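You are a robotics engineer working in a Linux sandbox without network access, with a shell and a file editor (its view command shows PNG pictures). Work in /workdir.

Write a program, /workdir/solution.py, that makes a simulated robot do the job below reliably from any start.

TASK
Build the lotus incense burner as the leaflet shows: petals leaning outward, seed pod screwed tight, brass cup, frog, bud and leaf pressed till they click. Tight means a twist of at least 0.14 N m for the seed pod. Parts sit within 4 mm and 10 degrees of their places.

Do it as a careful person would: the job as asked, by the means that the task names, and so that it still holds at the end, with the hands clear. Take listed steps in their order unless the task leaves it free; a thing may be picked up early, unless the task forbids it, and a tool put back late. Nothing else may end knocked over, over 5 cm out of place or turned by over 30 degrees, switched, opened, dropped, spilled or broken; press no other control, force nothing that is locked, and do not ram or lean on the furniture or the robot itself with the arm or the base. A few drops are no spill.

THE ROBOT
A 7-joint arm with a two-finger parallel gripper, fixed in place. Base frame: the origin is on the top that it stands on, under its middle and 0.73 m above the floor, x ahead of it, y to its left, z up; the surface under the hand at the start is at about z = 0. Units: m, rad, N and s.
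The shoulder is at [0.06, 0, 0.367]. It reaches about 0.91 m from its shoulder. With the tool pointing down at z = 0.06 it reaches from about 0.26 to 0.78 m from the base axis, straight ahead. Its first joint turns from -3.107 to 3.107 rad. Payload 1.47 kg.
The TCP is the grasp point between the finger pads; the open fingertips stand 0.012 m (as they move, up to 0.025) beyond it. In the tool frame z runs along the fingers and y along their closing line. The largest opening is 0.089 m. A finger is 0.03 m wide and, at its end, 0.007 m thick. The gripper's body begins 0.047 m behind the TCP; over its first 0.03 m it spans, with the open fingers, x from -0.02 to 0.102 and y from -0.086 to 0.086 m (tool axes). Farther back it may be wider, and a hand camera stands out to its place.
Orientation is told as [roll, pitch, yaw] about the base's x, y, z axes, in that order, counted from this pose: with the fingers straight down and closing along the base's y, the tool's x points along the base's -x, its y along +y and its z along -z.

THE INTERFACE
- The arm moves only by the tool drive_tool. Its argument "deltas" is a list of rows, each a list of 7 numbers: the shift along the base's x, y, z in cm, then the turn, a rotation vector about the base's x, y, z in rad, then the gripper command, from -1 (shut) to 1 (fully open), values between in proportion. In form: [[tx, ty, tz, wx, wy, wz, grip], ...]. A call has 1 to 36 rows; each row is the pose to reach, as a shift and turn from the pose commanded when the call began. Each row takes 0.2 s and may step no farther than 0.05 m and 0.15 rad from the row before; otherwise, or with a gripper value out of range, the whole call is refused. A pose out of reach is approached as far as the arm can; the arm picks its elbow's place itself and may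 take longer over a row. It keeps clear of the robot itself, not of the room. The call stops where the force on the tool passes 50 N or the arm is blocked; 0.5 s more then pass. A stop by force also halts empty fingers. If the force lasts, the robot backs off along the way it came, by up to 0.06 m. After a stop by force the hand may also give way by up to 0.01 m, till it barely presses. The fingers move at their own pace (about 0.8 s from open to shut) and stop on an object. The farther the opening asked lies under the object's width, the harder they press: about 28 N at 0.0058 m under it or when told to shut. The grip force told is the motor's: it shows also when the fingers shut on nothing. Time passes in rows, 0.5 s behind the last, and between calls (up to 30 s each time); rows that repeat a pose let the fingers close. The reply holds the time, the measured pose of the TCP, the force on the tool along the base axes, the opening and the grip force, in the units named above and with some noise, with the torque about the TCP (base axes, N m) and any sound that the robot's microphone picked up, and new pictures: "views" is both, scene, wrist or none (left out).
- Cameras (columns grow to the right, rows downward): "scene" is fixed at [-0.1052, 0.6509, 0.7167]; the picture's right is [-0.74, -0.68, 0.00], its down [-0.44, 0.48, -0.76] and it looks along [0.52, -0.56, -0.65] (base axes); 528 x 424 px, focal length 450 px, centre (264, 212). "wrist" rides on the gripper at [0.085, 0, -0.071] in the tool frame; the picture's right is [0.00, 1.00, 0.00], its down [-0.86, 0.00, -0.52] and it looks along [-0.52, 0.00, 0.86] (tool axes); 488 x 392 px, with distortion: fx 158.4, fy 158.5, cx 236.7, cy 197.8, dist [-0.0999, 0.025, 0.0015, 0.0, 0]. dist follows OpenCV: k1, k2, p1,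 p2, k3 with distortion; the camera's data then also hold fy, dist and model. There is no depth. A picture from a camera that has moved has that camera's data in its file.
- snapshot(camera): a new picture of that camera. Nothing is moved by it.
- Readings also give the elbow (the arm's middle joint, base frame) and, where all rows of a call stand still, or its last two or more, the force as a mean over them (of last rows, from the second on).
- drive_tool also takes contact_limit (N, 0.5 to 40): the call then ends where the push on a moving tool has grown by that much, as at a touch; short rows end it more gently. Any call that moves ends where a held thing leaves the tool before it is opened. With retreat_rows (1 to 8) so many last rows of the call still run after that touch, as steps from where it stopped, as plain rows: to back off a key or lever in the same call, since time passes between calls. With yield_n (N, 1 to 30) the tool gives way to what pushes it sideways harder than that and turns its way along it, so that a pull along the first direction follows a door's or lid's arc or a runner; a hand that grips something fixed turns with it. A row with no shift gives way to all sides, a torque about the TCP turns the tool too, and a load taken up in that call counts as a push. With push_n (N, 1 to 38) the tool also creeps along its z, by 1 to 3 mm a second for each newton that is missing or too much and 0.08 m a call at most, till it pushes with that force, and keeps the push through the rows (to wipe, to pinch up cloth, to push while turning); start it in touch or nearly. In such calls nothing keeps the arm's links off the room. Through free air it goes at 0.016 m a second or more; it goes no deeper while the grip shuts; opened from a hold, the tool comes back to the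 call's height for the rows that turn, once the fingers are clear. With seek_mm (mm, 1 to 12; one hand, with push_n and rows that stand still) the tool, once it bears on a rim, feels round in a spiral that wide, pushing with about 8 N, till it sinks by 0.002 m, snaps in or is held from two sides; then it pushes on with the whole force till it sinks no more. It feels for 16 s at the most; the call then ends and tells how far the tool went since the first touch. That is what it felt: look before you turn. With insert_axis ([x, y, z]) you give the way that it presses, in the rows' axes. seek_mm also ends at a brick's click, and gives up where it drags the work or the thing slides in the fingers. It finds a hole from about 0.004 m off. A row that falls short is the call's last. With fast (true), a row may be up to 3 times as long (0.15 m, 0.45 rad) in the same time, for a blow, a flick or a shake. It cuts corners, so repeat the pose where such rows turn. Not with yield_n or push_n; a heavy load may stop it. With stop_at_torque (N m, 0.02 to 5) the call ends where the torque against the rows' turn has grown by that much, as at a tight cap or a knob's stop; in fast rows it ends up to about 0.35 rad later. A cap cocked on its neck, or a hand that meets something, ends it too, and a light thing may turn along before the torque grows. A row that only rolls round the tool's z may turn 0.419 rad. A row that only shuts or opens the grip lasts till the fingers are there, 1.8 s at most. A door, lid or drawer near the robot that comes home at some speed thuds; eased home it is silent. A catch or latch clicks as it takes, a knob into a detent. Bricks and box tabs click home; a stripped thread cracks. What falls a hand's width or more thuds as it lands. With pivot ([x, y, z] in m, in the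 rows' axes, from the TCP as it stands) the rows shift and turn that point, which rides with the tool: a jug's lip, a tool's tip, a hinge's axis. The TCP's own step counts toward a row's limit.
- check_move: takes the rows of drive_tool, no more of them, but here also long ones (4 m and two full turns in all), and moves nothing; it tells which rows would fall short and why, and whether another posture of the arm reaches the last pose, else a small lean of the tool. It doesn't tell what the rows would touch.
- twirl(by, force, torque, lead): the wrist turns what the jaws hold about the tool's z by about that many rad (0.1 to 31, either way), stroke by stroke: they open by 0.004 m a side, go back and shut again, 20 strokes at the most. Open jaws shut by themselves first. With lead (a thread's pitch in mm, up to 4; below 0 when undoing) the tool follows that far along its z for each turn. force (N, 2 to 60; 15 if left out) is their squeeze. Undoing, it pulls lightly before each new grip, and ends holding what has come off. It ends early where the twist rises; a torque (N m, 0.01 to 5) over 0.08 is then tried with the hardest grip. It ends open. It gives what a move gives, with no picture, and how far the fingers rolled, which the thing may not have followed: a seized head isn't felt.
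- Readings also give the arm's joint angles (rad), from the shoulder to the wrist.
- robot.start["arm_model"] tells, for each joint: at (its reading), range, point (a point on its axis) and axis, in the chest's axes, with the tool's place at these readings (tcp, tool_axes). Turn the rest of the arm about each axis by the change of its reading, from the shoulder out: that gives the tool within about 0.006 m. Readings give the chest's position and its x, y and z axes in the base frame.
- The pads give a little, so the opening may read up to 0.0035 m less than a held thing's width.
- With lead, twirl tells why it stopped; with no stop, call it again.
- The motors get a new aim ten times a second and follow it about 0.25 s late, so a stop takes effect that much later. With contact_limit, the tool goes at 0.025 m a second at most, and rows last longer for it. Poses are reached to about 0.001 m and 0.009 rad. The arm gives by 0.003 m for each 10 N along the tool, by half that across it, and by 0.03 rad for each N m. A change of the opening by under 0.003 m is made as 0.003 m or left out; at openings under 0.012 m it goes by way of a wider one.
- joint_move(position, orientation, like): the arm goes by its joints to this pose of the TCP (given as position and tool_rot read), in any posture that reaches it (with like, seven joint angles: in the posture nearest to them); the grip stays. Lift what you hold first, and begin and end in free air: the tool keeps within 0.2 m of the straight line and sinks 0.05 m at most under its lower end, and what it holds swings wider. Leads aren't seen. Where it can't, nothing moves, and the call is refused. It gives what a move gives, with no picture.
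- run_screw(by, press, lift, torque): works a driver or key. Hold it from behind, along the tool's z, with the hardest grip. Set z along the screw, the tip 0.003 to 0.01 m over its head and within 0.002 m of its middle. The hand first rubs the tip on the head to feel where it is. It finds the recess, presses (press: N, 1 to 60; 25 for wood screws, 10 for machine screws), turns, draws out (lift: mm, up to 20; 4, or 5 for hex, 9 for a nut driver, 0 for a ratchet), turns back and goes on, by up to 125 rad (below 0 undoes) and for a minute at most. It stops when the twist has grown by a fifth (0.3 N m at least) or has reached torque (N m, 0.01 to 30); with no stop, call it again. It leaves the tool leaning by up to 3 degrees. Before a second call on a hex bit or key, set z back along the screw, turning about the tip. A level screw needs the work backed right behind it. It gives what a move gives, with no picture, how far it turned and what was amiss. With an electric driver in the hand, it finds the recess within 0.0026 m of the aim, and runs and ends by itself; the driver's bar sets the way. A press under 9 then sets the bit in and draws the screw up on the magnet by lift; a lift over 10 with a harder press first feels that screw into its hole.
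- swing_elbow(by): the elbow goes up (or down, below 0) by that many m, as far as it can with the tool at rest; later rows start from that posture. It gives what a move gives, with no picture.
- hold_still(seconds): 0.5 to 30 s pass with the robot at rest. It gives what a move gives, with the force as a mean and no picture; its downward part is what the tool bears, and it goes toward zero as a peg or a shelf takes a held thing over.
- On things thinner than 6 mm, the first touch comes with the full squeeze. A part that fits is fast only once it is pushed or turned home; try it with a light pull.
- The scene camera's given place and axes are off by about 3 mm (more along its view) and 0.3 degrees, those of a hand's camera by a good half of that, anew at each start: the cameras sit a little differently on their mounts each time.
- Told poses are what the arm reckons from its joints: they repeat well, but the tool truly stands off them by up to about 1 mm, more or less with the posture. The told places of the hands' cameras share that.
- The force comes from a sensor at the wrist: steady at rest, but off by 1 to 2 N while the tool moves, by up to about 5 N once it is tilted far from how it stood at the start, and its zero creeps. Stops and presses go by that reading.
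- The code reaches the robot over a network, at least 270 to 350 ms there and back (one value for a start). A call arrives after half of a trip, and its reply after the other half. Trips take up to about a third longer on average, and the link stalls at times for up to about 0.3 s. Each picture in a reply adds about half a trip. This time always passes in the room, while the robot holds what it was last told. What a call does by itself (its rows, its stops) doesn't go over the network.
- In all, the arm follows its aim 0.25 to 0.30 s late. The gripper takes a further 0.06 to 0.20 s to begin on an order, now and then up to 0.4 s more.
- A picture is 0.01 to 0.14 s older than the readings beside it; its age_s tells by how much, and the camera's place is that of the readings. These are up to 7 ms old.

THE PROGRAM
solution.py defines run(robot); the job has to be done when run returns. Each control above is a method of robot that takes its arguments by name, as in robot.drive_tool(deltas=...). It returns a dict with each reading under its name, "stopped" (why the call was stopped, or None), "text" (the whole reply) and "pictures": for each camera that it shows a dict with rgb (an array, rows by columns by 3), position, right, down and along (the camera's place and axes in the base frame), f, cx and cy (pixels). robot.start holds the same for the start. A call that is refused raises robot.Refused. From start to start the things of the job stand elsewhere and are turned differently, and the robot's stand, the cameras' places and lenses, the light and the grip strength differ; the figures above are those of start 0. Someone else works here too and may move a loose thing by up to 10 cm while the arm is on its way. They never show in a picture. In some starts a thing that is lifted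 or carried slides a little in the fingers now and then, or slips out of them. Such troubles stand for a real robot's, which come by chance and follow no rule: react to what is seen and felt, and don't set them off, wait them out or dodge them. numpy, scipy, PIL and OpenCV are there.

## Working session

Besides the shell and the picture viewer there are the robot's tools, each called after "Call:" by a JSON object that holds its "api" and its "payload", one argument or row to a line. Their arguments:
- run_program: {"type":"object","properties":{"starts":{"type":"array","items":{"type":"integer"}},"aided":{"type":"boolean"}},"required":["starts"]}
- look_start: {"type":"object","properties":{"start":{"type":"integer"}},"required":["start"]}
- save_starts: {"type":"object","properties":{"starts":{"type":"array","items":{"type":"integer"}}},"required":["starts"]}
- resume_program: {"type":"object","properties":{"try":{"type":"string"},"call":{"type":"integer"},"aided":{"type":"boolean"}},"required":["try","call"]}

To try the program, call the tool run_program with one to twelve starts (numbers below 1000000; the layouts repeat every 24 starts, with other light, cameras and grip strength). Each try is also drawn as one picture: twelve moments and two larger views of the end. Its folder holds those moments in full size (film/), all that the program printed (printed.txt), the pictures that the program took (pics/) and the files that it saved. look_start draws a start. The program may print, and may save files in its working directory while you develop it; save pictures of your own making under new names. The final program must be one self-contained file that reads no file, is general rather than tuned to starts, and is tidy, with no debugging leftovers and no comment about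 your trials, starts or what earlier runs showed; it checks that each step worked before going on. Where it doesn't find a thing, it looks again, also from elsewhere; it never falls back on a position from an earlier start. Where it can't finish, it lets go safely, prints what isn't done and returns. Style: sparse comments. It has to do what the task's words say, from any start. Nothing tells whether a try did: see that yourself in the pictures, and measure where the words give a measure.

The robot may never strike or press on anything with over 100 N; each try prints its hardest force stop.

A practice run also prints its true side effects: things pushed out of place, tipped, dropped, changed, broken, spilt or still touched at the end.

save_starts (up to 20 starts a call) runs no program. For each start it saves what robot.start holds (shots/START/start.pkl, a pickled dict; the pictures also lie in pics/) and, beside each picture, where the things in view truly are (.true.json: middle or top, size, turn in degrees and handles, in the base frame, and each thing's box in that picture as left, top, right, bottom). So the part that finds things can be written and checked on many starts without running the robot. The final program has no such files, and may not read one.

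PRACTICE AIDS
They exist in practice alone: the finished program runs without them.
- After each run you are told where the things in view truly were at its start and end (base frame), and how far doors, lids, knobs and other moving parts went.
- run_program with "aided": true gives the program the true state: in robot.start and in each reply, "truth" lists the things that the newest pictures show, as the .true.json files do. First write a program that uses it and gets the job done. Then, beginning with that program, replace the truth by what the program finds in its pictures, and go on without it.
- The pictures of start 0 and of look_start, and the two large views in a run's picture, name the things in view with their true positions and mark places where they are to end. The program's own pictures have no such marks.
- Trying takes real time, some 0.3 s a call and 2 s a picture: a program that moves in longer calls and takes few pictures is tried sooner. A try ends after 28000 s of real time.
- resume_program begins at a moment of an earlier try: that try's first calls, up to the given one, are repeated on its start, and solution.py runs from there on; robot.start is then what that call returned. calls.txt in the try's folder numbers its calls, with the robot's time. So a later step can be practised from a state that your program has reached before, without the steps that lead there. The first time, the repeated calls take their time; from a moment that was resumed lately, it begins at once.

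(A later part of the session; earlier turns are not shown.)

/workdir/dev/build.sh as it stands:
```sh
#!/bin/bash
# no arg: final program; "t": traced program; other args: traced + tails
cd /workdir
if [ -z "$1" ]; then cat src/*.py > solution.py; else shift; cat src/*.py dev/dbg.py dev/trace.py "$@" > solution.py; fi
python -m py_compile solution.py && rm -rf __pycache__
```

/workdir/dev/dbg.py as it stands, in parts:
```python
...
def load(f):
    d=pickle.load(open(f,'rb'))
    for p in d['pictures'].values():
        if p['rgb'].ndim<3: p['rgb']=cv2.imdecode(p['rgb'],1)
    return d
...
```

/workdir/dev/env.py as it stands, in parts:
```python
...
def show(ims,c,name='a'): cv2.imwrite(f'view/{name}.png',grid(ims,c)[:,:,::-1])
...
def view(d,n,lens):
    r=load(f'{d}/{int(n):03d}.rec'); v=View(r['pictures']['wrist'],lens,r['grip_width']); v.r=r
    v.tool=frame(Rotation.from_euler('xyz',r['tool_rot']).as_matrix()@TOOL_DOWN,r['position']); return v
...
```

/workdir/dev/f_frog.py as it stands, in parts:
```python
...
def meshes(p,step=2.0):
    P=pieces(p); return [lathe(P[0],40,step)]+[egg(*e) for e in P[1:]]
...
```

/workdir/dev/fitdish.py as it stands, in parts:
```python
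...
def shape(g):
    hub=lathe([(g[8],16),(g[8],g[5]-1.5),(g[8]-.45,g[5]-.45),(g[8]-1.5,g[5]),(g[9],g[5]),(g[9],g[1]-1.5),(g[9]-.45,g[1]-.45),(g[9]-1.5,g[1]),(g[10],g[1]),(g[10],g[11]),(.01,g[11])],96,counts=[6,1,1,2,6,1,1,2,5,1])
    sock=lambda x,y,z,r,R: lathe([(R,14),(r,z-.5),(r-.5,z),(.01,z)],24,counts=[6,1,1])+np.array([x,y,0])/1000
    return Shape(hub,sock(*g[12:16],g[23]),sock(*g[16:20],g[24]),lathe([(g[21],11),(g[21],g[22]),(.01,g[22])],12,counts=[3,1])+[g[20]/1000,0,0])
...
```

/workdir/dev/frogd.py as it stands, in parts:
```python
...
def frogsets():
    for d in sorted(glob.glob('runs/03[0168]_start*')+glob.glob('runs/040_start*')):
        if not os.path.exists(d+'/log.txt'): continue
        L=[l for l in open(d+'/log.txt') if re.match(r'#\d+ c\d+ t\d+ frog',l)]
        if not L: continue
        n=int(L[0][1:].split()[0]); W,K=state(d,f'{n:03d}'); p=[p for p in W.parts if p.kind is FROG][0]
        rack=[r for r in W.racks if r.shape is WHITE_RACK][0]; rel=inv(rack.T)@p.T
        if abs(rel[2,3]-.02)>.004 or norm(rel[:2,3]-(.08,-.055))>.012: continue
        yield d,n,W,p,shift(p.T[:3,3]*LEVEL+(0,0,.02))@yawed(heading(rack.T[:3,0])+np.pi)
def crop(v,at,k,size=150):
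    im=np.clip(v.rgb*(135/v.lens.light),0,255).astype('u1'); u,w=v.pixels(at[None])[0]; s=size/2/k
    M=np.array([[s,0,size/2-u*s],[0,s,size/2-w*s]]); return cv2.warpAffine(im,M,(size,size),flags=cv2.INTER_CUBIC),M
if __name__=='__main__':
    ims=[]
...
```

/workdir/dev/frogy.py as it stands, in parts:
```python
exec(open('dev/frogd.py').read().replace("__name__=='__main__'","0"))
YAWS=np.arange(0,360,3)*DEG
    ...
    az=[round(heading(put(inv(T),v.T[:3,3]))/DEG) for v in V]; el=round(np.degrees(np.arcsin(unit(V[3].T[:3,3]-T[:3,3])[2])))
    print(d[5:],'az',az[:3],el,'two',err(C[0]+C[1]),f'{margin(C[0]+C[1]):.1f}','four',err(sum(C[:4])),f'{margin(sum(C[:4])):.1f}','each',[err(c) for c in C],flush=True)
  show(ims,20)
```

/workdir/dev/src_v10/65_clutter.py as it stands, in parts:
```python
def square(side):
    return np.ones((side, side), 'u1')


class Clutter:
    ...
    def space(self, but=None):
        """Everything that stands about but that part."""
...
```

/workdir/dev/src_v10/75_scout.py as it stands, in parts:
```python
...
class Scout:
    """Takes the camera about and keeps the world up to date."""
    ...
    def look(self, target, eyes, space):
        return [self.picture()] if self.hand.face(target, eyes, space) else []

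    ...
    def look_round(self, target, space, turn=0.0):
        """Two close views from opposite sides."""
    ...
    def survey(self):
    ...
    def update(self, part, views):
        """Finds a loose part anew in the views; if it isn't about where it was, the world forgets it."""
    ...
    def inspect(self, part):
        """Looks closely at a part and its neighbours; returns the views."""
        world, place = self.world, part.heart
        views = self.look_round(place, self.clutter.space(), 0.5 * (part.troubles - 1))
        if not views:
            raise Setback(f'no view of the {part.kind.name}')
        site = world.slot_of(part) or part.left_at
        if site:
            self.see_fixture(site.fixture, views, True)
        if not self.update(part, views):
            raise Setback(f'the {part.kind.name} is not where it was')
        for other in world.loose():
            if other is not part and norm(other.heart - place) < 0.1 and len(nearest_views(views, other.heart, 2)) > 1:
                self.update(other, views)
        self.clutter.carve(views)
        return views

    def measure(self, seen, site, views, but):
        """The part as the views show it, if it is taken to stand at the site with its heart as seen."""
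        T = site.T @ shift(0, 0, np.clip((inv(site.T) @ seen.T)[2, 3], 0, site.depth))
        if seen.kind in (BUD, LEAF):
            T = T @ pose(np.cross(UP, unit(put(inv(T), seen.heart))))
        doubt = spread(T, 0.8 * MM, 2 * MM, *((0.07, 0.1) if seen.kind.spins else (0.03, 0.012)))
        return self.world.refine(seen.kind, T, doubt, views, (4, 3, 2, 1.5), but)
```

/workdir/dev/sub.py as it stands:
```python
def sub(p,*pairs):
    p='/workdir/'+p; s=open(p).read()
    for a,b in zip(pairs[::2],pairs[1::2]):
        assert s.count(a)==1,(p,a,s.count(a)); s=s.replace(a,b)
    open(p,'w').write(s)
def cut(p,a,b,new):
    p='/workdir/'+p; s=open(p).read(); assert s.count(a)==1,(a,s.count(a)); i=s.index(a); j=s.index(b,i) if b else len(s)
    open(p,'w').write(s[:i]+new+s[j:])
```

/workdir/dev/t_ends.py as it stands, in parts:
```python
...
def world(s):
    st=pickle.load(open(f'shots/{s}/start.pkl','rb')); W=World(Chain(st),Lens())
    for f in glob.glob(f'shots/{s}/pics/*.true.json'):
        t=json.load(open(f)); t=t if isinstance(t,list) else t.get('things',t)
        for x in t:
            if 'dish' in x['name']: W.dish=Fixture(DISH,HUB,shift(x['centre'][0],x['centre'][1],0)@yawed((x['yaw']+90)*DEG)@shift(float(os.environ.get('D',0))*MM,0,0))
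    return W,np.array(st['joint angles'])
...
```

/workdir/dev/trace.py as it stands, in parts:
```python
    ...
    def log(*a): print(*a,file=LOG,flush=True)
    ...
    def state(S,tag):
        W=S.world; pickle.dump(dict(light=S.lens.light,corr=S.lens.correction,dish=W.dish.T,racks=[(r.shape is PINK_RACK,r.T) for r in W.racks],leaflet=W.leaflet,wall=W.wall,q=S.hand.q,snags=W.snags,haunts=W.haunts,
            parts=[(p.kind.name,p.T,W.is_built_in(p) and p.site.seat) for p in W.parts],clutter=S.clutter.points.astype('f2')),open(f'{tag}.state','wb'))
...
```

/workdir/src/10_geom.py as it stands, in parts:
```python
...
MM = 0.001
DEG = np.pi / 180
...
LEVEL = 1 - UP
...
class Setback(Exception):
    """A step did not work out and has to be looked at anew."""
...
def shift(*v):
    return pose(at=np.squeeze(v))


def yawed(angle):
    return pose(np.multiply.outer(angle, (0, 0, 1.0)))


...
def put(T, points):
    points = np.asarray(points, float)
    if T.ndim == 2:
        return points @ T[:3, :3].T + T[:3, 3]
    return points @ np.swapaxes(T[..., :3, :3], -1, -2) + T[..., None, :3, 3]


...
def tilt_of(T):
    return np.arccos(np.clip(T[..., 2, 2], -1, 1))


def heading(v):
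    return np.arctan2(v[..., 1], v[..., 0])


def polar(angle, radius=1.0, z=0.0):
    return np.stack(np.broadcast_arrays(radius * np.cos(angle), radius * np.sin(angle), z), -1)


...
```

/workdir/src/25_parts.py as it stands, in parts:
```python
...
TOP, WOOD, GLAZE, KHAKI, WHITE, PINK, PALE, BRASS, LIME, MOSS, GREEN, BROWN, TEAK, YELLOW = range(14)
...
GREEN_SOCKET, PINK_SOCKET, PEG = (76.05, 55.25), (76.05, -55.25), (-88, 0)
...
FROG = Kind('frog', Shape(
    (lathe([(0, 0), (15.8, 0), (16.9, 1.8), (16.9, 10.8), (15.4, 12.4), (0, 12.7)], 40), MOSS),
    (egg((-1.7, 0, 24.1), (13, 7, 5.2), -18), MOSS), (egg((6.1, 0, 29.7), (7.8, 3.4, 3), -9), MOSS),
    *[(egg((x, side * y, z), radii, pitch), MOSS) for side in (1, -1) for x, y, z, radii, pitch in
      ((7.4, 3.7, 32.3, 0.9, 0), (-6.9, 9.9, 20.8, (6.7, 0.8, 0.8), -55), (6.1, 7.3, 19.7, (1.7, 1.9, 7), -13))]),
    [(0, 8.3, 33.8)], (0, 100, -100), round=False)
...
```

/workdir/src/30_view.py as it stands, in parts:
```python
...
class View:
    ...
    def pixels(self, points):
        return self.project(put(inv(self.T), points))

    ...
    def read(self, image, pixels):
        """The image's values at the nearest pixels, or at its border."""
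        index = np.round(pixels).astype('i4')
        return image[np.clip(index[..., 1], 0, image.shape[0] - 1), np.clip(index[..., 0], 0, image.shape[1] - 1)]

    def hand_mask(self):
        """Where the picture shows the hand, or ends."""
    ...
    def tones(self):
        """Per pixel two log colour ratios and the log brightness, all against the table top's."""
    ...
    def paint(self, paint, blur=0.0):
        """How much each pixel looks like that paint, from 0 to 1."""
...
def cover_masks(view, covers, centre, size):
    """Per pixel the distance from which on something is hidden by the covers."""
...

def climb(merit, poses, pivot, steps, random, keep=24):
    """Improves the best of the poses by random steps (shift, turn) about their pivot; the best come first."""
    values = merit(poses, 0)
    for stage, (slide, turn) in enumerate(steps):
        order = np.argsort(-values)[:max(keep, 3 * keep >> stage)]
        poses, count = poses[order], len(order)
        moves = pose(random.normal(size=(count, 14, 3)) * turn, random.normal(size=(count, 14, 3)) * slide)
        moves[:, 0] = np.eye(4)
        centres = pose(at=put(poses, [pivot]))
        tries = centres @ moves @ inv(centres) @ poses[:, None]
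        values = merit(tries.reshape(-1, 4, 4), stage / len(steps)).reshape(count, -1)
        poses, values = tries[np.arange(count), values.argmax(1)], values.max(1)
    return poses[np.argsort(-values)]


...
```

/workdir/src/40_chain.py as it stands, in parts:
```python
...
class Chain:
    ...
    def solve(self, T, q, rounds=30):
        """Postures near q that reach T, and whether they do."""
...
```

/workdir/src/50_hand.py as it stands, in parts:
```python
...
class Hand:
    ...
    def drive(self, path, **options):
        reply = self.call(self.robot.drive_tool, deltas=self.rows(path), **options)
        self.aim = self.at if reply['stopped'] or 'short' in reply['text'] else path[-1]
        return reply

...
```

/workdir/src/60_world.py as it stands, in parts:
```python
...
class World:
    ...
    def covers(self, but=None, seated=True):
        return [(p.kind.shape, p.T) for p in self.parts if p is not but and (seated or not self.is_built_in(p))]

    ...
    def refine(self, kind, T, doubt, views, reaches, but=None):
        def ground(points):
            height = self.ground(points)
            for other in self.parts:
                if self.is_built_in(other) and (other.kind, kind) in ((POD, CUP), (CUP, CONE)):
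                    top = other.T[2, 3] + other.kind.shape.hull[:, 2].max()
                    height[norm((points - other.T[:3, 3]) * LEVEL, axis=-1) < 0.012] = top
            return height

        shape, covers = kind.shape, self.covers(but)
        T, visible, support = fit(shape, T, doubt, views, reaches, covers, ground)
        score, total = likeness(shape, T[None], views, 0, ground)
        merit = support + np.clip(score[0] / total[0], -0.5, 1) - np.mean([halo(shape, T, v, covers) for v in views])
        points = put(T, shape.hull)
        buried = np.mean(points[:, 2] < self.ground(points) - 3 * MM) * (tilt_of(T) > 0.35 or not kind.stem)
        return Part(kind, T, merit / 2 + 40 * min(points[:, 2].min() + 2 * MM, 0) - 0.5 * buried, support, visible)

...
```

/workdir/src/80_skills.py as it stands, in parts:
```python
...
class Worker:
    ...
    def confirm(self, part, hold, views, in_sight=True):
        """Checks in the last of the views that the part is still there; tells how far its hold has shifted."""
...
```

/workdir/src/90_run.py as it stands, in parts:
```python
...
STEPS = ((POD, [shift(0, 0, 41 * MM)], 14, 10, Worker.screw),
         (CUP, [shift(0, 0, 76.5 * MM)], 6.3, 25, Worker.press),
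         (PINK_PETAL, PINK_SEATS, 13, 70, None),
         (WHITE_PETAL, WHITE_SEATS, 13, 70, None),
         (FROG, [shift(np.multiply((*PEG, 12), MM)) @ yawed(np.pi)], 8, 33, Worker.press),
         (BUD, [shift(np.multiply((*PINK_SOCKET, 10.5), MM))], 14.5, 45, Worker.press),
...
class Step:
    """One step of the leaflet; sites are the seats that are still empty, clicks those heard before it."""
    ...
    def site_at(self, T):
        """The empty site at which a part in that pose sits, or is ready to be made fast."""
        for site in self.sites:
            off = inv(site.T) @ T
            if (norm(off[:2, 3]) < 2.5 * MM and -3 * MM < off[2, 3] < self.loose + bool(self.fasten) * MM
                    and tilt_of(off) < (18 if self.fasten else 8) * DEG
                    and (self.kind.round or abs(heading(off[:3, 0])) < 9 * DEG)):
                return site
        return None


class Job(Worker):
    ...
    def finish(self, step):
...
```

```bash
cd /workdir; export OMP_NUM_THREADS=1; cat > /tmp/p.py <<'EOF'
exec(open('dev/sub.py').read())
sub('src/30_view.py','''def climb(merit''','''def bearings(shape, poses, view, covers, zoom=4):
    """For each pose how badly the figure on the shape's round foot matches the paint that shows beyond the foot."""
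    centre = put(poses[0], shape.centre)
    far = norm(view.T[:3, 3] - centre)
    side = int(1.3 * shape.size * view.focal[0] / far) + 2
    corner = view.pixels(centre) - side
    grid = (corner + np.stack(np.meshgrid(*[np.arange(2 * side * zoom) / zoom] * 2), -1)).astype('f4')

    def patch(meshes, T):
        mask = np.zeros(grid.shape[:2], 'u1')
        for mesh in meshes:
            at = (view.pixels(put(T, mesh.reshape(-1, 3))) - corner) * zoom
            cv2.fillConvexPoly(mask, cv2.convexHull(np.round(at).astype('i4')), 1)
        return cv2.GaussianBlur(mask.astype('f4'), (0, 0), 0.8 * zoom)

    seen = cv2.remap(view.paint(shape.paints[0]), grid, None, cv2.INTER_LINEAR)
    free = ~view.read(view.hand_mask(), grid) & (view.read(cover_masks(view, covers, centre, shape.size), grid) > far)
    free &= patch(shape.meshes[:1], poses[0]) < 0.1
    return np.array([np.square(patch(shape.meshes[1:], T) - seen)[free].sum() for T in poses]) / zoom ** 2


def climb(merit''')
EOF
python /tmp/p.py; cat > dev/frogi.py <<'EOF'
exec(open('dev/frogd.py').read().replace("__name__=='__main__'","0"))
YAWS=np.arange(0,360,3)*DEG
def wrap(a): return round((a/DEG+180)%360-180)
def margin(c): far=np.abs((YAWS-YAWS[c.argmin()]+np.pi)%(2*np.pi)-np.pi)>30*DEG; return c[far].min()-c.min()
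ims=[]
for d,n,W,p,T in list(frogsets()):
    L=open(d+'/log.txt').read().split('\n')
    I=[int(l[1:].split()[0]) for l in L if re.match(r'#\d+ c\d+ t\d+ frog',l)]
    e0=wrap(heading(p.T[:3,0])-heading(T[:3,0]))
    for m in I[1:]:
        W2,K=state(d,f'{m:03d}'); f=[q for q in W2.parts if q.kind is FROG][0]
        seat=W2.dish.T@STEPS[4][1][0]; off=inv(seat)@f.T
        if norm(off[:2,3])>.004: continue
        base=shift(f.T[:3,3])@yawed(heading(seat[:3,0]))
        V=[view(d,i,W2.lens) for i in range(m-2,m+2)]
        C=[bearings(FROG.shape,base@yawed(YAWS),v,W2.covers(f)) for v in V]
        print(d[5:],'rack err',e0,'est',wrap(heading(off[:3,0])),'expect',wrap(-e0*DEG),'two',wrap(YAWS[(C[0]+C[1]).argmin()]),f'{margin(C[0]+C[1]):.1f}','each',[(round(heading(put(inv(base),v.T[:3,3]))/DEG),wrap(YAWS[c.argmin()]),round(margin(c))) for v,c in zip(V,C)],flush=True)
        for v in V[:2]:
            at=put(base,FROG.heart); im,M=crop(v,at,.035*158/norm(v.T[:3,3]-at),120); cv2.putText(im,d[14:],(2,12),0,.45,(255,255,0),1); ims.append(im)
        break
show(ims,10)
EOF
time timeout 550 python dev/frogi.py
```

```text
030_start74 rack err 2 est -1 expect -2 two 0 5.8 each [(-127, -6, 3), (94, 3, 1), (151, 3, 13), (151, 3, 29)]
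030_start76 rack err 7 est -1 expect -7 two -138 1.5 each [(-52, 0, 1), (166, 171, 0), (144, -6, 0), (144, -6, 3)]
030_start77 rack err 15 est -3 expect -15 two -18 6.7 each [(-64, 15, 0), (155, -21, 5), (-30, -156, 5), (-30, -129, 3)]
031_start78 rack err 0 est -2 expect 0 two -3 3.8 each [(-11, 174, 1), (-174, 0, 5), (-51, 0, 2), (-51, -144, 6)]
031_start83 rack err -3 est -2 expect 3 two -3 5.0 each [(-89, -15, 0), (131, 0, 3), (-34, 9, 0), (-34, -147, 13)]
031_start84 rack err -8 est 0 expect 8 two -9 1.2 each [(-71, 9, 0), (130, -12, 1), (-135, -12, 0), (-135, -9, 1)]
031_start86 rack err -3 est 2 expect 3 two -6 0.1 each [(14, -3, 0), (-125, -162, 2), (-29, -9, 2), (-29, 0, 2)]
031_start87 rack err 6 est -5 expect -6 two -18 5.0 each [(-67, -144, 0), (154, -18, 4), (142, -18, 5), (142, -21, 6)]
036_start103 rack err -1 est 2 expect 1 two 6 5.9 each [(-34, -147, 5), (165, 3, 7), (-150, 3, 18), (-150, 9, 29)]
036_start104 rack err -2 est 3 expect 2 two -147 2.1 each [(-53, -144, 1), (146, 153, 0), (-163, -174, 0), (-162, -9, 13)]
036_start109 rack err -1 est -4 expect 1 two -3 11.4 each [(-85, -159, 0), (136, -3, 8), (147, 0, 9), (146, 6, 18)]
036_start88 rack err 141 est -146 expect -141 two -153 4.6 each [(-48, -153, 3), (173, -147, 1), (-6, -150, 10), (-6, -147, 36)]
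036_start89 rack err -1 est -1 expect 1 two 15 0.7 each [(-67, 3, 0), (154, -15, 0), (166, -12, 2), (165, 0, 17)]
036_start91 rack err -1 est 2 expect 1 two 0 10.8 each [(-70, -147, 0), (149, 0, 7), (-149, 3, 9), (-149, 0, 21)]
036_start94 rack err 6 est -2 expect -6 two -3 5.9 each [(-62, 15, 0), (139, -3, 3), (177, -15, 5), (177, -12, 3)]
036_start95 rack err 4 est 0 expect -4 two -6 4.7 each [(-27, -135, 0), (154, -12, 3), (-34, 51, 0), (-34, -147, 8)]
038_start100 rack err 0 est 0 expect 0 two -129 0.3 each [(-9, -126, 1), (171, 171, 2), (-31, -150, 4), (-31, -126, 2)]
038_start101 rack err 28 est -9 expect -28 two -144 0.9 each [(-63, 12, 0), (159, 159, 3), (-149, 168, 1), (-149, -30, 13)]
038_start102 rack err -154 est -4 expect 154 two -9 1.4 each [(-94, 165, 1), (126, 0, 3), (-64, 165, 5), (135, -15, 3)]
038_start106 rack err 154 est -152 expect -154 two -159 1.7 each [(-73, 6, 0), (148, -171, 1), (-173, -159, 2), (-172, -165, 3)]
038_start114 rack err -123 est 2 expect 123 two 147 7.5 each [(-25, 147, 6), (156, 144, 1), (-169, -87, 1), (-169, -174, 1)]
038_start116 rack err -3 est -1 expect 3 two -3 7.7 each [(-65, 12, 0), (154, -3, 4), (22, 12, 0), (22, -171, 0)]
038_start117 rack err 4 est -7 expect -4 two -24 5.2 each [(-74, -153, 0), (146, -21, 5), (-153, -21, 3), (-153, -24, 18)]
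038_start97 rack err 5 est -4 expect -5 two -3 8.7 each [(-64, 9, 0), (137, -3, 6), (177, -15, 7), (178, -15, 16)]
038_start99 rack err 4 est -5 expect -4 two -6 13.7 each [(-66, -144, 0), (134, -6, 10), (179, -12, 11), (179, -12, 17)]
040_start129 rack err 2 est -2 expect -2 two -9 12.2 each [(-86, -165, 0), (135, -9, 7), (-28, -162, 1), (-27, -168, 8)]
040_start94 rack err 9 est -11 expect -9 two -9 7.4 each [(-85, -162, 0), (136, -12, 4), (-151, -9, 19), (-151, -9, 17)]
040_start96 rack err 169 est -13 expect -169 two -174 1.9 each [(-91, -12, 0), (129, 174, 0), (10, -174, 0), (10, -159, 1)]
real	0m23.147s
user	0m21.288s
sys	0m1.370s
```

View /workdir/view/a.png

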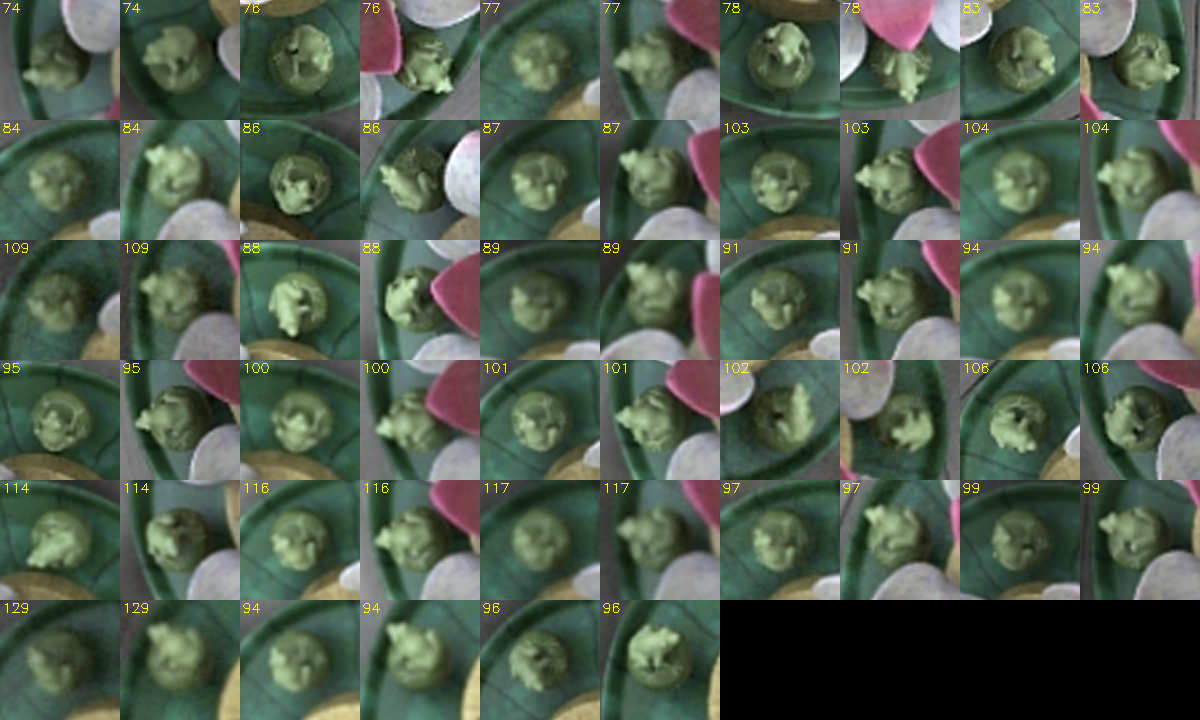

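```bash
cd /workdir; export OMP_NUM_THREADS=1; cat > dev/frogj.py <<'EOF'
exec(open('dev/frogd.py').read().replace("__name__=='__main__'","0"))
YAWS=np.arange(0,360,3)*DEG
def wrap(a): return round((a/DEG+180)%360-180)
def margin(c): far=np.abs((YAWS-YAWS[c.argmin()]+np.pi)%(2*np.pi)-np.pi)>30*DEG; return c[far].min()-c.min()
def prep(poses,view,covers,zoom=3):
    shape=FROG.shape; centre=put(poses[0],shape.centre); far=norm(view.T[:3,3]-centre); side=int(1.3*shape.size*view.focal[0]/far)+2
    corner=view.pixels(centre)-side
    grid=(corner+np.stack(np.meshgrid(*[np.arange(2*side*zoom)/zoom]*2),-1)).astype('f4')
    def patch(meshes,T):
        mask=np.zeros(grid.shape[:2],'u1')
        for mesh in meshes: cv2.fillConvexPoly(mask,cv2.convexHull(np.round((view.pixels(put(T,mesh.reshape(-1,3)))-corner)*zoom*16).astype('i4')),1,shift=4)
        return cv2.GaussianBlur(mask.astype('f4'),(0,0),.8*zoom)
    F=np.array([patch(shape.meshes[1:],T) for T in poses]); B=patch(shape.meshes[:1],poses[0])
    free=~view.read(view.hand_mask(),grid)&(view.read(cover_masks(view,covers,centre,shape.size),grid)>far)&(F.max(0)>.05)
    S=lambda im:cv2.remap(im.astype('f4'),grid,None,cv2.INTER_LINEAR)[free]
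    return dict(F=F[:,free].astype('f2'),B=B[free],tones=S(view.tones()),moss=S(view.paint(MOSS)),z=zoom,az=round(heading(put(inv(poses[0]),view.T[:3,3]))/DEG))
if __name__=='__main__':
  D=[]
  for d,n,W,p,T in list(frogsets()):
    D.append(('rack',d,0,[prep(T@yawed(YAWS),view(d,i,W.lens),W.covers(p)) for i in range(n-2,n+2)]))
    L=open(d+'/log.txt').read().split('\n')
    I=[int(l[1:].split()[0]) for l in L if re.match(r'#\d+ c\d+ t\d+ frog',l)]
    e0=wrap(heading(p.T[:3,0])-heading(T[:3,0]))
    for m in I[1:]:
        W2,K=state(d,f'{m:03d}'); f=[q for q in W2.parts if q.kind is FROG][0]
        seat=W2.dish.T@STEPS[4][1][0]; off=inv(seat)@f.T
        if norm(off[:2,3])>.004: continue
        base=shift(f.T[:3,3])@yawed(heading(seat[:3,0]))
        D.append(('dish',d,-e0,[prep(base@yawed(YAWS),view(d,i,W2.lens),W2.covers(f)) for i in range(m-2,m+2)])); break
  pickle.dump(D,open('/tmp/frogD.pkl','wb'))
EOF
time timeout 550 python dev/frogj.py; cat > dev/frogk.py <<'EOF'
import pickle,numpy as np
D=pickle.load(open('/tmp/frogD.pkl','rb')); Y=np.arange(0,360,3)
def wrap(a): return int((a+180)%360-180)
def moss(p): return (np.square(p['F'].astype('f4')-p['moss'])*(p['B']<.1)).sum(1)/p['z']**2
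def chan(p,w=(1,1,.3),inside=1):
    F=p['F'].astype('f4'); B=p['B']; I=p['tones']*w; out=[]
    for f in F:
        A=np.stack([f,B*(1-f),(1-B)*(1-f)],1); c=np.linalg.solve(A.T@A+1e-3*np.eye(3),A.T@I); out.append((np.square(I-A@c).sum(1)*(1-(1-inside)*B)).sum())
    out=np.array(out); return np.log(out)*len(B)/p['z']**2/20
def bright(p,k=1):
    F=p['F'].astype('f4'); B=p['B']; L=p['tones'][:,2]; w=(B>.9); L=L[w]-L[w].mean(); f=F[:,w]-F[:,w].mean(1,keepdims=True)
    return moss(p)-k*(f@L)/np.linalg.norm(f,axis=1)/np.linalg.norm(L)*w.sum()/p['z']**2/10
def report(name,fn):
    for where in('rack','dish'):
        for lab,sel in(('two',(0,1)),('four',(0,1,2,3))):
            E=[wrap(Y[sum(fn(P[i]) for i in sel).argmin()]-e) for w,d,e,P in D if w==where]
            a=np.abs(E); print(f'{name:10}',where,lab,'gross',(a>30).sum(),'>8',((a>8)&(a<=30)).sum(),'med',np.median(a),E if where=='dish' else '')
report('moss',moss); report('chan',chan); report('chan1',lambda p:chan(p,(1,1,1))); report('chan0',lambda p:chan(p,(1,1,0))); report('bright',bright); report('bright3',lambda p:bright(p,3))
EOF
time timeout 500 python dev/frogk.py
```

```text
moss       rack two gross 0 >8 0 med 3.0 
moss       rack four gross 0 >8 2 med 3.0 
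moss       dish two gross 5 >8 7 med 6.5 [-1, -125, -3, -3, -6, -20, -6, -12, 5, -152, -7, -9, 11, -1, 3, -5, -126, -113, -160, -2, 24, -9, -14, 2, -2, -7, 0, -5]
moss       dish four gross 3 >8 8 med 6.0 [5, 4, 9, -3, -150, -20, -6, -12, 2, -14, -1, -6, -10, -1, -6, -140, -129, -2, 11, -5, 24, -6, -20, -7, -5, -4, 0, -5]
chan       rack two gross 0 >8 0 med 3.0 
chan       rack four gross 0 >8 0 med 0.0 
chan       dish two gross 1 >8 0 med 3.0 [5, 7, 6, -3, 174, -5, 0, -3, 2, 1, -1, -3, -1, 2, 3, -2, 0, 7, 2, 1, -3, -3, -5, 5, 1, -1, 0, 4]
chan       dish four gross 1 >8 2 med 2.0 [2, 7, 9, 3, -3, -2, 0, -3, 2, -2, 2, -3, -1, 2, 0, -2, -162, 7, 2, -2, -3, 0, -11, -1, -2, -1, -3, 4]
chan1      rack two gross 6 >8 0 med 3.0 
chan1      rack four gross 0 >8 0 med 3.0 
chan1      dish two gross 1 >8 0 med 3.0 [5, 7, 6, -3, 171, -5, 0, -3, 2, -2, -4, 0, -1, 2, 3, -5, 0, 7, 2, 1, -3, -3, -5, 5, -2, -1, 0, 1]
chan1      dish four gross 0 >8 1 med 3.0 [2, 7, 6, 3, -6, -5, -6, -3, 2, -2, -1, -3, -1, -1, -3, -5, -6, 7, 2, -2, 3, 0, -11, -4, -2, -1, -3, 4]
chan0      rack two gross 0 >8 0 med 1.5 
chan0      rack four gross 0 >8 0 med 0.0 
chan0      dish two gross 2 >8 2 med 2.5 [2, 4, 9, 0, -3, -2, 0, 3, -166, 1, 2, -6, 5, 2, 3, -2, -165, 16, 5, 1, -3, -3, -2, 2, 1, -1, 0, 7]
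chan0      dish four gross 7 >8 2 med 4.5 [2, 7, -150, -156, -168, -2, 0, 0, 2, 4, 5, -6, -1, 2, 3, -161, -162, 16, 5, 40, -15, 0, -2, 2, -2, -166, 0, 7]
bright     rack two gross 0 >8 0 med 3.0 
bright     rack four gross 0 >8 0 med 0.0 
bright     dish two gross 4 >8 5 med 5.0 [2, -125, -3, -3, -9, -167, -6, -9, -1, -158, -4, -6, -7, -1, 3, -5, -126, 7, 5, 1, 21, -9, -14, 2, -2, -4, -3, 4]
bright     dish four gross 3 >8 6 med 3.0 [2, 1, 3, -3, -150, -173, 0, -12, 2, -14, -4, -3, -10, -1, -3, -2, -123, -2, 8, -2, 12, -3, -20, -10, -2, -1, 0, 4]
bright3    rack two gross 2 >8 0 med 3.0 
bright3    rack four gross 1 >8 0 med 1.5 
bright3    dish two gross 8 >8 1 med 5.0 [5, -107, -3, -3, 174, -173, 0, -6, -1, -158, -4, -6, -7, -1, -162, -5, -123, 4, 5, 1, 15, -162, -167, -1, -2, -4, -3, 4]
bright3    dish four gross 6 >8 7 med 5.0 [2, -128, -159, -3, -174, -173, 0, -12, 2, -14, -10, -3, -16, -4, -3, -5, -120, -2, 5, -2, 9, -3, -14, -10, -2, -169, -3, 4]
real	0m35.907s
user	0m34.017s
sys	0m1.838s

real	0m31.532s
user	0m30.535s
sys	0m0.946s
```

```bash
cd /workdir; export OMP_NUM_THREADS=1; cat > dev/frogk.py <<'EOF'
import pickle,numpy as np
D=pickle.load(open('/tmp/frogD.pkl','rb')); Y=np.arange(0,360,3)
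def wrap(a): return int((a+180)%360-180)
def chan(p,w=.3,sign=0,n=1):
    F=p['F'].astype('f4'); B=p['B']; I=p['tones']*(1,1,w)
    A=np.stack([F,B*(1-F),(1-B)*(1-F)],-1); At=A.transpose(0,2,1); c=np.linalg.solve(At@A+1e-3*np.eye(3),At@I); out=np.square(I-A@c).sum((1,2))
    if sign: out[c[:,0,2]<c[:,1,2]]=out.max()
    return np.log(out)*(len(B)/p['z']**2/20)**n
for w in(.3,.5):
  for sign in(0,1):
    R=[(wh,d,e,[(abs(wrap(p['az']-e)),chan(p,w,sign)) for p in P]) for wh,d,e,P in D]
    for where in('rack','dish'):
        for lab,sel in(('two',lambda C:C[:2]),('four',lambda C:C),('behind',lambda C:[c for c in C if c[0]>115]),('two+beh',lambda C:C[:2]+[c for c in C[2:3] if c[0]>115])):
            E=[wrap(Y[sum(c[1] for c in sel(C)).argmin()]-e) for wh,d,e,C in R if wh==where and sel(C)]
            a=np.abs(E); print(w,sign,where,f'{lab:8}',len(E),'gross',(a>30).sum(),'>6',((a>6)&(a<=30)).sum(),'rms %.1f'%np.sqrt(np.mean(a[a<30]**2)),'mean %.1f'%np.mean(np.array(E)[a<30]))
EOF
time timeout 500 python dev/frogk.py
```

```text
0.3 0 rack two      34 gross 0 >6 0 rms 2.5 mean -1.4
0.3 0 rack four     34 gross 0 >6 0 rms 2.1 mean -0.8
0.3 0 rack behind   34 gross 0 >6 0 rms 3.3 mean -2.3
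0.3 0 rack two+beh  34 gross 0 >6 0 rms 2.7 mean -1.8
0.3 0 dish two      28 gross 1 >6 2 rms 3.5 mean 0.6
0.3 0 dish four     28 gross 1 >6 4 rms 3.9 mean 0.0
0.3 0 dish behind   27 gross 0 >6 6 rms 4.5 mean 0.0
0.3 0 dish two+beh  28 gross 1 >6 3 rms 3.4 mean -0.1
0.3 1 rack two      34 gross 0 >6 0 rms 2.5 mean -1.4
0.3 1 rack four     34 gross 0 >6 0 rms 2.1 mean -0.8
0.3 1 rack behind   34 gross 0 >6 0 rms 3.3 mean -2.3
0.3 1 rack two+beh  34 gross 0 >6 0 rms 2.7 mean -1.8
0.3 1 dish two      28 gross 1 >6 2 rms 3.5 mean 0.6
0.3 1 dish four     28 gross 1 >6 4 rms 3.9 mean 0.0
0.3 1 dish behind   27 gross 0 >6 6 rms 4.5 mean 0.0
0.3 1 dish two+beh  28 gross 1 >6 3 rms 3.4 mean -0.1
0.5 0 rack two      34 gross 1 >6 0 rms 3.2 mean -2.1
0.5 0 rack four     34 gross 0 >6 0 rms 2.9 mean -1.6
0.5 0 rack behind   34 gross 2 >6 2 rms 4.9 mean -4.4
0.5 0 rack two+beh  34 gross 1 >6 0 rms 3.1 mean -2.2
0.5 0 dish two      28 gross 1 >6 2 rms 3.4 mean 0.3
0.5 0 dish four     28 gross 0 >6 4 rms 4.0 mean -0.2
0.5 0 dish behind   27 gross 0 >6 4 rms 4.2 mean -0.7
0.5 0 dish two+beh  28 gross 1 >6 3 rms 3.6 mean -0.1
0.5 1 rack two      34 gross 1 >6 0 rms 3.2 mean -2.1
0.5 1 rack four     34 gross 0 >6 0 rms 2.9 mean -1.6
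0.5 1 rack behind   34 gross 2 >6 2 rms 4.9 mean -4.4
0.5 1 rack two+beh  34 gross 1 >6 0 rms 3.1 mean -2.2
0.5 1 dish two      28 gross 1 >6 2 rms 3.4 mean 0.3
0.5 1 dish four     28 gross 0 >6 4 rms 4.0 mean -0.2
0.5 1 dish behind   27 gross 0 >6 4 rms 4.2 mean -0.7
0.5 1 dish two+beh  28 gross 1 >6 3 rms 3.6 mean -0.1
real	0m23.379s
user	0m20.921s
sys	0m2.416s
```

```bash
cd /workdir; export OMP_NUM_THREADS=1; cp -r src dev/src_v11; cat > /tmp/p.py <<'EOF'
exec(open('dev/sub.py').read())
cut('src/30_view.py','def bearings(','def climb(merit','''def blotchiness(shape, poses, view, covers, zoom=3):
    """For each pose how badly three flat colours explain the picture: a figure, its round foot and the background."""
    centre = put(poses[0], shape.centre)
    far = norm(view.T[:3, 3] - centre)
    side = int(1.3 * shape.size * view.focal[0] / far) + 2
    corner = view.pixels(centre) - side
    grid = (corner + np.stack(np.meshgrid(*[np.arange(2 * side * zoom) / zoom] * 2), -1)).astype('f4')

    def patch(meshes, T):
        mask = np.zeros(grid.shape[:2], 'u1')
        for mesh in meshes:
            at = np.round((view.pixels(put(T, mesh.reshape(-1, 3))) - corner) * zoom * 16).astype('i4')
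            cv2.fillConvexPoly(mask, cv2.convexHull(at), 1, shift=4)
        return cv2.GaussianBlur(mask.astype('f4'), (0, 0), 0.8 * zoom)

    figures = np.array([patch(shape.meshes[1:], T) for T in poses])
    free = ~view.read(view.hand_mask(), grid) & (view.read(cover_masks(view, covers, centre, shape.size), grid) > far)
    free &= figures.max(0) > 0.05
    figures, foot = figures[:, free], patch(shape.meshes[:1], poses[0])[free]
    tones = cv2.remap(view.tones(), grid, None, cv2.INTER_LINEAR)[free] * (1, 1, 0.3)
    shares = np.stack([figures, foot * (1 - figures), (1 - foot) * (1 - figures)], -1)
    across = np.swapaxes(shares, 1, 2)
    colours = np.linalg.solve(across @ shares + 1e-3 * np.eye(3), across @ tones)
    return len(foot) * np.log(np.square(tones - shares @ colours).sum((1, 2)) + 1e-6)


''')
sub('src/60_world.py','''        shape, covers = kind.shape, self.covers(but)
''','''        shape, covers = kind.shape, self.covers(but)
        if but and kind is FROG and tilt_of(T) < 0.35:
            # The outline tells little of which way it faces.
            doubt = np.diag(np.r_[np.zeros(5), 1e-6]) + np.pad(doubt[:5, :5], (0, 1))
''')
sub('src/75_scout.py','''        world, place = self.world, part.heart
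        views = self.look_round(place, self.clutter.space(), 0.5 * (part.troubles - 1))
''','''        world, place, bearing = self.world, part.heart, heading(part.T[:3, 0])
        views = self.look_round(place, self.clutter.space(), 0.5 * (part.troubles - 1))
''','''            raise Setback(f'the {part.kind.name} is not where it was')
''','''            raise Setback(f'the {part.kind.name} is not where it was')
        if part.kind is FROG and tilt_of(part.T) < 0.35:
            self.find_bearing(part, bearing, views)
''','''    def measure(self, seen''','''    def find_bearing(self, part, bearing, views):
        """Finds which way the frog faces, also from behind; the bearing that the hand gave it counts as much."""
        turns, covers = np.arange(-180, 180, 3) * DEG, self.world.covers(part)
        poses = shift(part.T[:3, 3]) @ yawed(bearing + turns)
        misfit = sum(blotchiness(part.kind.shape, poses, view, covers) for view in views)
        turn = 0 if part.left_at else turns[misfit.argmin()]
        for side in (1, -1):
            eyes = part.heart + polar(bearing + turn + side * np.array([135, 150]) * DEG, 0.11, 0.2)
            for view in self.look(part.heart, eyes, self.clutter.space()):
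                misfit += blotchiness(part.kind.shape, poses, view, covers)
                views.append(view)
        turn = turns[misfit.argmin()]
        turn *= 0.5 if part.left_at and abs(turn) < 0.25 else 1
        part.T = part.T @ yawed(bearing + turn - heading(part.T[:3, 0]))

    def measure(self, seen''')
sub('src/90_run.py','''abs(heading(off[:3, 0])) < 9 * DEG)):''','''abs(heading(off[:3, 0])) < (6.5 if self.fasten else 9) * DEG)):''')
EOF
python /tmp/p.py; python dev/lint.py; cat dev/e_frog.py | head -30; cat dev/e_shove.py; grep -n "def polar" -A6 src/10_geom.py;  grep -n "def yawed" -A4 src/10_geom.py
```

```text
unused local step lathe
unused local width slot_marks
unused local edge slot_marks
unused local covers fit
unused local T balls
unused local elbow balls
unused local wrist balls
unused local coarse hand_room
unused local grip rows
unused local raised route
unused local middles find_racks
unused local turn find_line
unused local stage merit
unused local dish seated_at
unused local kind loose
unused local but covers
unused local seated covers
unused local opened __init__
unused local wider __init__
unused local points endings
unused local allowed endings
unused local T onward
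unused local height sweep
unused local space sweep
unused local aside see_held
unused local wide see_held
unused local squared see_held
unused local dish __init__
unused local depth __init__
used once []
stored only set()
self-attrs never stored {'STEP', 'FAR', 'HIGH', 'LOW'}
long lines 0
MODEL={'arm_model': {'at': [-0.96045, 0.0569, 0.45605, 2.01987, -0.03072, 1.07181, 2.64871], 'range': [[-3.05433, 3.05433], [-2.02458, 2.05949], [-3.05433, 3.05433], [-0.05236, 3.15905], [-3.05433, 3.05433], [-1.65806, 3.10669], [-3.05433, 3.05433]], 'point': [[0.06, 0.0, 0.0], [0.06, 0.0, 0.0], [0.0696, -0.0137, 0.2926], [0.1155, -0.039, 0.2899], [0.4122, -0.2003, 0.1936], [0.4122, -0.2003, 0.1936], [0.4791, -0.2362, 0.0966]], 'axis': [[0.0, 0.0, 1.0], [0.8195, 0.5731, 0.0], [0.0326, -0.0467, 0.9984], [0.4837, 0.8749, 0.0251], [0.7738, -0.414, -0.4794], [0.4709, 0.8822, -0.0019], [-0.0018, -0.0013, -1.0]], 'slides': [False, False, False, False, False, False, False], 'tcp': [0.4788, -0.2364, -0.0532], 'tool_axes': [[-1.0, -0.0026, 0.0018], [-0.0026, 1.0, -0.0012], [-0.0018, -0.0013, -1.0]]}, 'chest position': [0.0002, 0.0001, 0.3671]}
def run(robot):
    robot.start.update(MODEL); hand=Hand(robot); ch=hand.chain; sp=Space(ch); rnd=np.random.default_rng(0); out=open('log.txt','w')
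    hand.grip(.034)
    for r,head,yaw in((.163,20,-4),(.177,16,-3),(.175,20,-24),(.186,20,-24),(.186,20,-4),(.177,-12,8)):
        T=shift(ch.foot+polar(head*DEG,r,.041))@yawed(yaw*DEG+np.pi)@frame(TOOL_DOWN,(0,0,0)); R=shift(0,0,.08)@T
        q,ok=ch.solve(np.tile(R,(500,1,1)),rnd.uniform(ch.low,ch.high,(500,7))*(1,.5,1,0,1,.5,1)+(0,0,0,2.7,0,0,0),60); q=q[ok]; q=q[sp.arm_room(q)>.005]
        C=[]
        for c in q[np.argsort(q[:,3])]:
            if not any(np.abs(c-o)[:6].max()<.45 for o in C): C.append(c)
        print('r',r,head,yaw,len(C),file=out,flush=True)
        for c in C[:9]:
            lo,ok=ch.solve(T[None],c[None]); rr=sp.arm_room(np.array([c,lo[0]]))
            try:
                hand.travel(R,c,sp); t=robot.check_move(deltas=hand.rows([T]))['text']
                res='OK' if 'every row' in t else t[:170].replace('\n',' ')
            except Setback as e: res='X '+str(e)[:40]
            print(' ',(c*100).astype(int),'got',(hand.q*100).astype(int)[:3],'lo',(lo[0]*100).astype(int)[[0,1,3]],(rr*1000).round(),res,file=out,flush=True)
def _test(J):
    import traceback
    try:
        J.scout.survey(); W=J.world
        peg=norm(put(W.dish.T,np.multiply((*PEG,0),MM))*LEVEL-W.chain.foot); log('peg',round(peg*1000))
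        for row in STEPS[2:4]:
            step=Step(W.dish,0,*row)
            for part in list(W.loose(step.kind)):
                if part not in W.parts or tilt_of(part.T)<.2 or J.hand.reply['t']>450: continue
                P=Planner(J.scout.clutter,step,part,J.hand.q)
                if P.taking(P.grips,part.T).costs.min()<6: continue
                for k in range(4):
                    try:
                        if part not in W.parts: part=min(W.loose(step.kind),key=lambda p:norm(p.heart-part.heart))
                        part.troubles+=1; views=J.scout.inspect(part); P=Planner(J.scout.clutter,step,part,J.hand.q)
                        c=[P.taking(g,part.T).costs.min() for g in step.grips]
                        if c[0]<6 or (k==0 and c[1]<6): log('FREE',k,np.round(c,1)); break
                        J.free(P,views)
                    except Setback as e:
                        log('! setback',e)
                        with suppress(Setback): J.recover()
                else: log('STUCK')
        if peg<.18:
            for row in (STEPS[0],STEPS[4]):
                step=Step(W.dish,J.hand.clicks,*row); step.patience=9; J.finish(step)
        log('end',J.hand.reply['t'])
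    except Setback as e: log('! end',e)
    except Exception: log('! '+traceback.format_exc())
Job.build=_test
90:def polar(angle, radius=1.0, z=0.0):
91-    return np.stack(np.broadcast_arrays(radius * np.cos(angle), radius * np.sin(angle), z), -1)
92-
93-
94-def lattice(*axes):
95-    return np.stack(np.meshgrid(*axes, indexing='ij'), -1).reshape(-1, len(axes))
96-
49:def yawed(angle):
50-    return pose(np.multiply.outer(angle, (0, 0, 1.0)))
51-
52-
53-def pitched(angle):
```

```bash
cd /workdir; export OMP_NUM_THREADS=1; python - <<'EOF'
import json,glob
f=sorted(glob.glob('shots/*/pics/*wrist.true.json')+glob.glob('shots/*/*.true.json')+glob.glob('shots/*/pics/*.true.json'))[0]; d=json.load(open(f)); print(f); print([ (t if t['name'] in('frog',) or 'dish' in t['name'] else t['name']) for t in (d if isinstance(d,list) else d['things'])][:30])
EOF
cat > dev/e_frog2.py <<'EOF'
def _test(J):
    import traceback
    pic=Scout.picture; last=[None,None]
    def seen(S,reply=None):
        reply=reply or S.hand.drive([S.hand.aim],views='wrist'); v=pic(S,reply)
        for t in reply.get('truth') or []:
            if 'dish' in t['name']: last[1]=t['yaw']
            if t['name']=='frog' and S.world.parts:
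                f=[p for p in S.world.parts if p.kind is FROG]
                if f: log(f'     true #{v.n} z{t["centre"][2]*1000:.0f} yaw {t["yaw"]} dish {last[1]} est-true {(heading(f[0].T[:3,0])/DEG+90-t["yaw"]+180)%360-180:.1f}')
        return v
    Scout.picture=seen
    try:
        J.scout.survey(); W=J.world
        peg=norm(put(W.dish.T,np.multiply((*PEG,0),MM))*LEVEL-W.chain.foot); log('peg',round(peg*1000))
        for row in (STEPS[0],STEPS[4])[int(peg>=.18):]:
            step=Step(W.dish,J.hand.clicks,*row); step.patience=9; J.finish(step)
        J.scout.look_round([p for p in W.parts if p.kind is FROG][0].heart,J.scout.clutter.space())
        log('end',J.hand.reply['t'])
    except Setback as e: log('! end',e)
    except Exception: log('! '+traceback.format_exc())
Job.build=_test
EOF
cat > dev/t_bear.py <<'EOF'
exec(open('dev/frogd.py').read().replace("__name__=='__main__'","0"))
import time
for d,n,W,p,T in list(frogsets())[-8:]:
    S=Scout.__new__(Scout); S.world=W; S.clutter=state(d,f'{n:03d}')[1]; extra_=[view(d,n,W.lens),view(d,n+1,W.lens)]
    S.look=lambda *a:[extra_.pop(0)]
    V=[view(d,i,W.lens) for i in(n-2,n-1)]; t=time.time(); b=heading(p.T[:3,0]); S.update(p,V); S.find_bearing(p,b,V)
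    K=Worker.__new__(Worker); K.world=W; e=heading(p.T[:3,0]); K.confirm(p,FROG.hold,V)
    print(d,[round(((x-heading(T[:3,0]))/DEG+180)%360-180,1) for x in(b,e,heading(p.T[:3,0]))],round(p.merit,2),round(time.time()-t,1))
EOF
timeout 300 python dev/t_bear.py
```

```text
shots/0/pics/000_scene.true.json
[{'name': 'lotus leaf dish', 'centre': [0.285, 0.035, 0.028], 'size': [0.24, 0.24, 0.055], 'yaw': -92.0, 'tilt': 0, 'foot_top_z': [0.0, 0.055], 'box': [270, 207, 379, 285]}, 'small pink petal', 'small pink petal', 'small pink petal', 'small pink petal', 'small pink petal', 'large white petal', 'large white petal', 'large white petal', 'large white petal', 'large white petal', 'incense cone', 'seed pod', 'lotus bud', 'lotus leaf', 'burner frog']
runs/038_start117 [np.float64(4.4), np.float64(-1.6), np.float64(-1.6)] 0.77 1.6
runs/038_start129 [np.float64(6.8), np.float64(0.8), np.float64(0.8)] 0.76 1.6
runs/038_start96 [np.float64(162.7), np.float64(-2.3), np.float64(-2.3)] 0.85 0.6
runs/038_start97 [np.float64(5.0), np.float64(-1.0), np.float64(-1.0)] 0.81 0.6
runs/038_start99 [np.float64(4.3), np.float64(-1.7), np.float64(-1.7)] 0.83 0.6
runs/040_start129 [np.float64(2.2), np.float64(-0.8), np.float64(-0.8)] 0.71 1.6
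runs/040_start94 [np.float64(8.9), np.float64(-3.1), np.float64(-3.1)] 0.82 0.6
runs/040_start96 [np.float64(169.4), np.float64(-1.5), np.float64(-1.6)] 0.82 0.5
```

```bash
cd /workdir; sed -i "s/t\['name'\]=='frog'/t['name']=='burner frog'/" dev/e_frog2.py; dev/build.sh t dev/e_frog2.py
```

```text
(no output)
```

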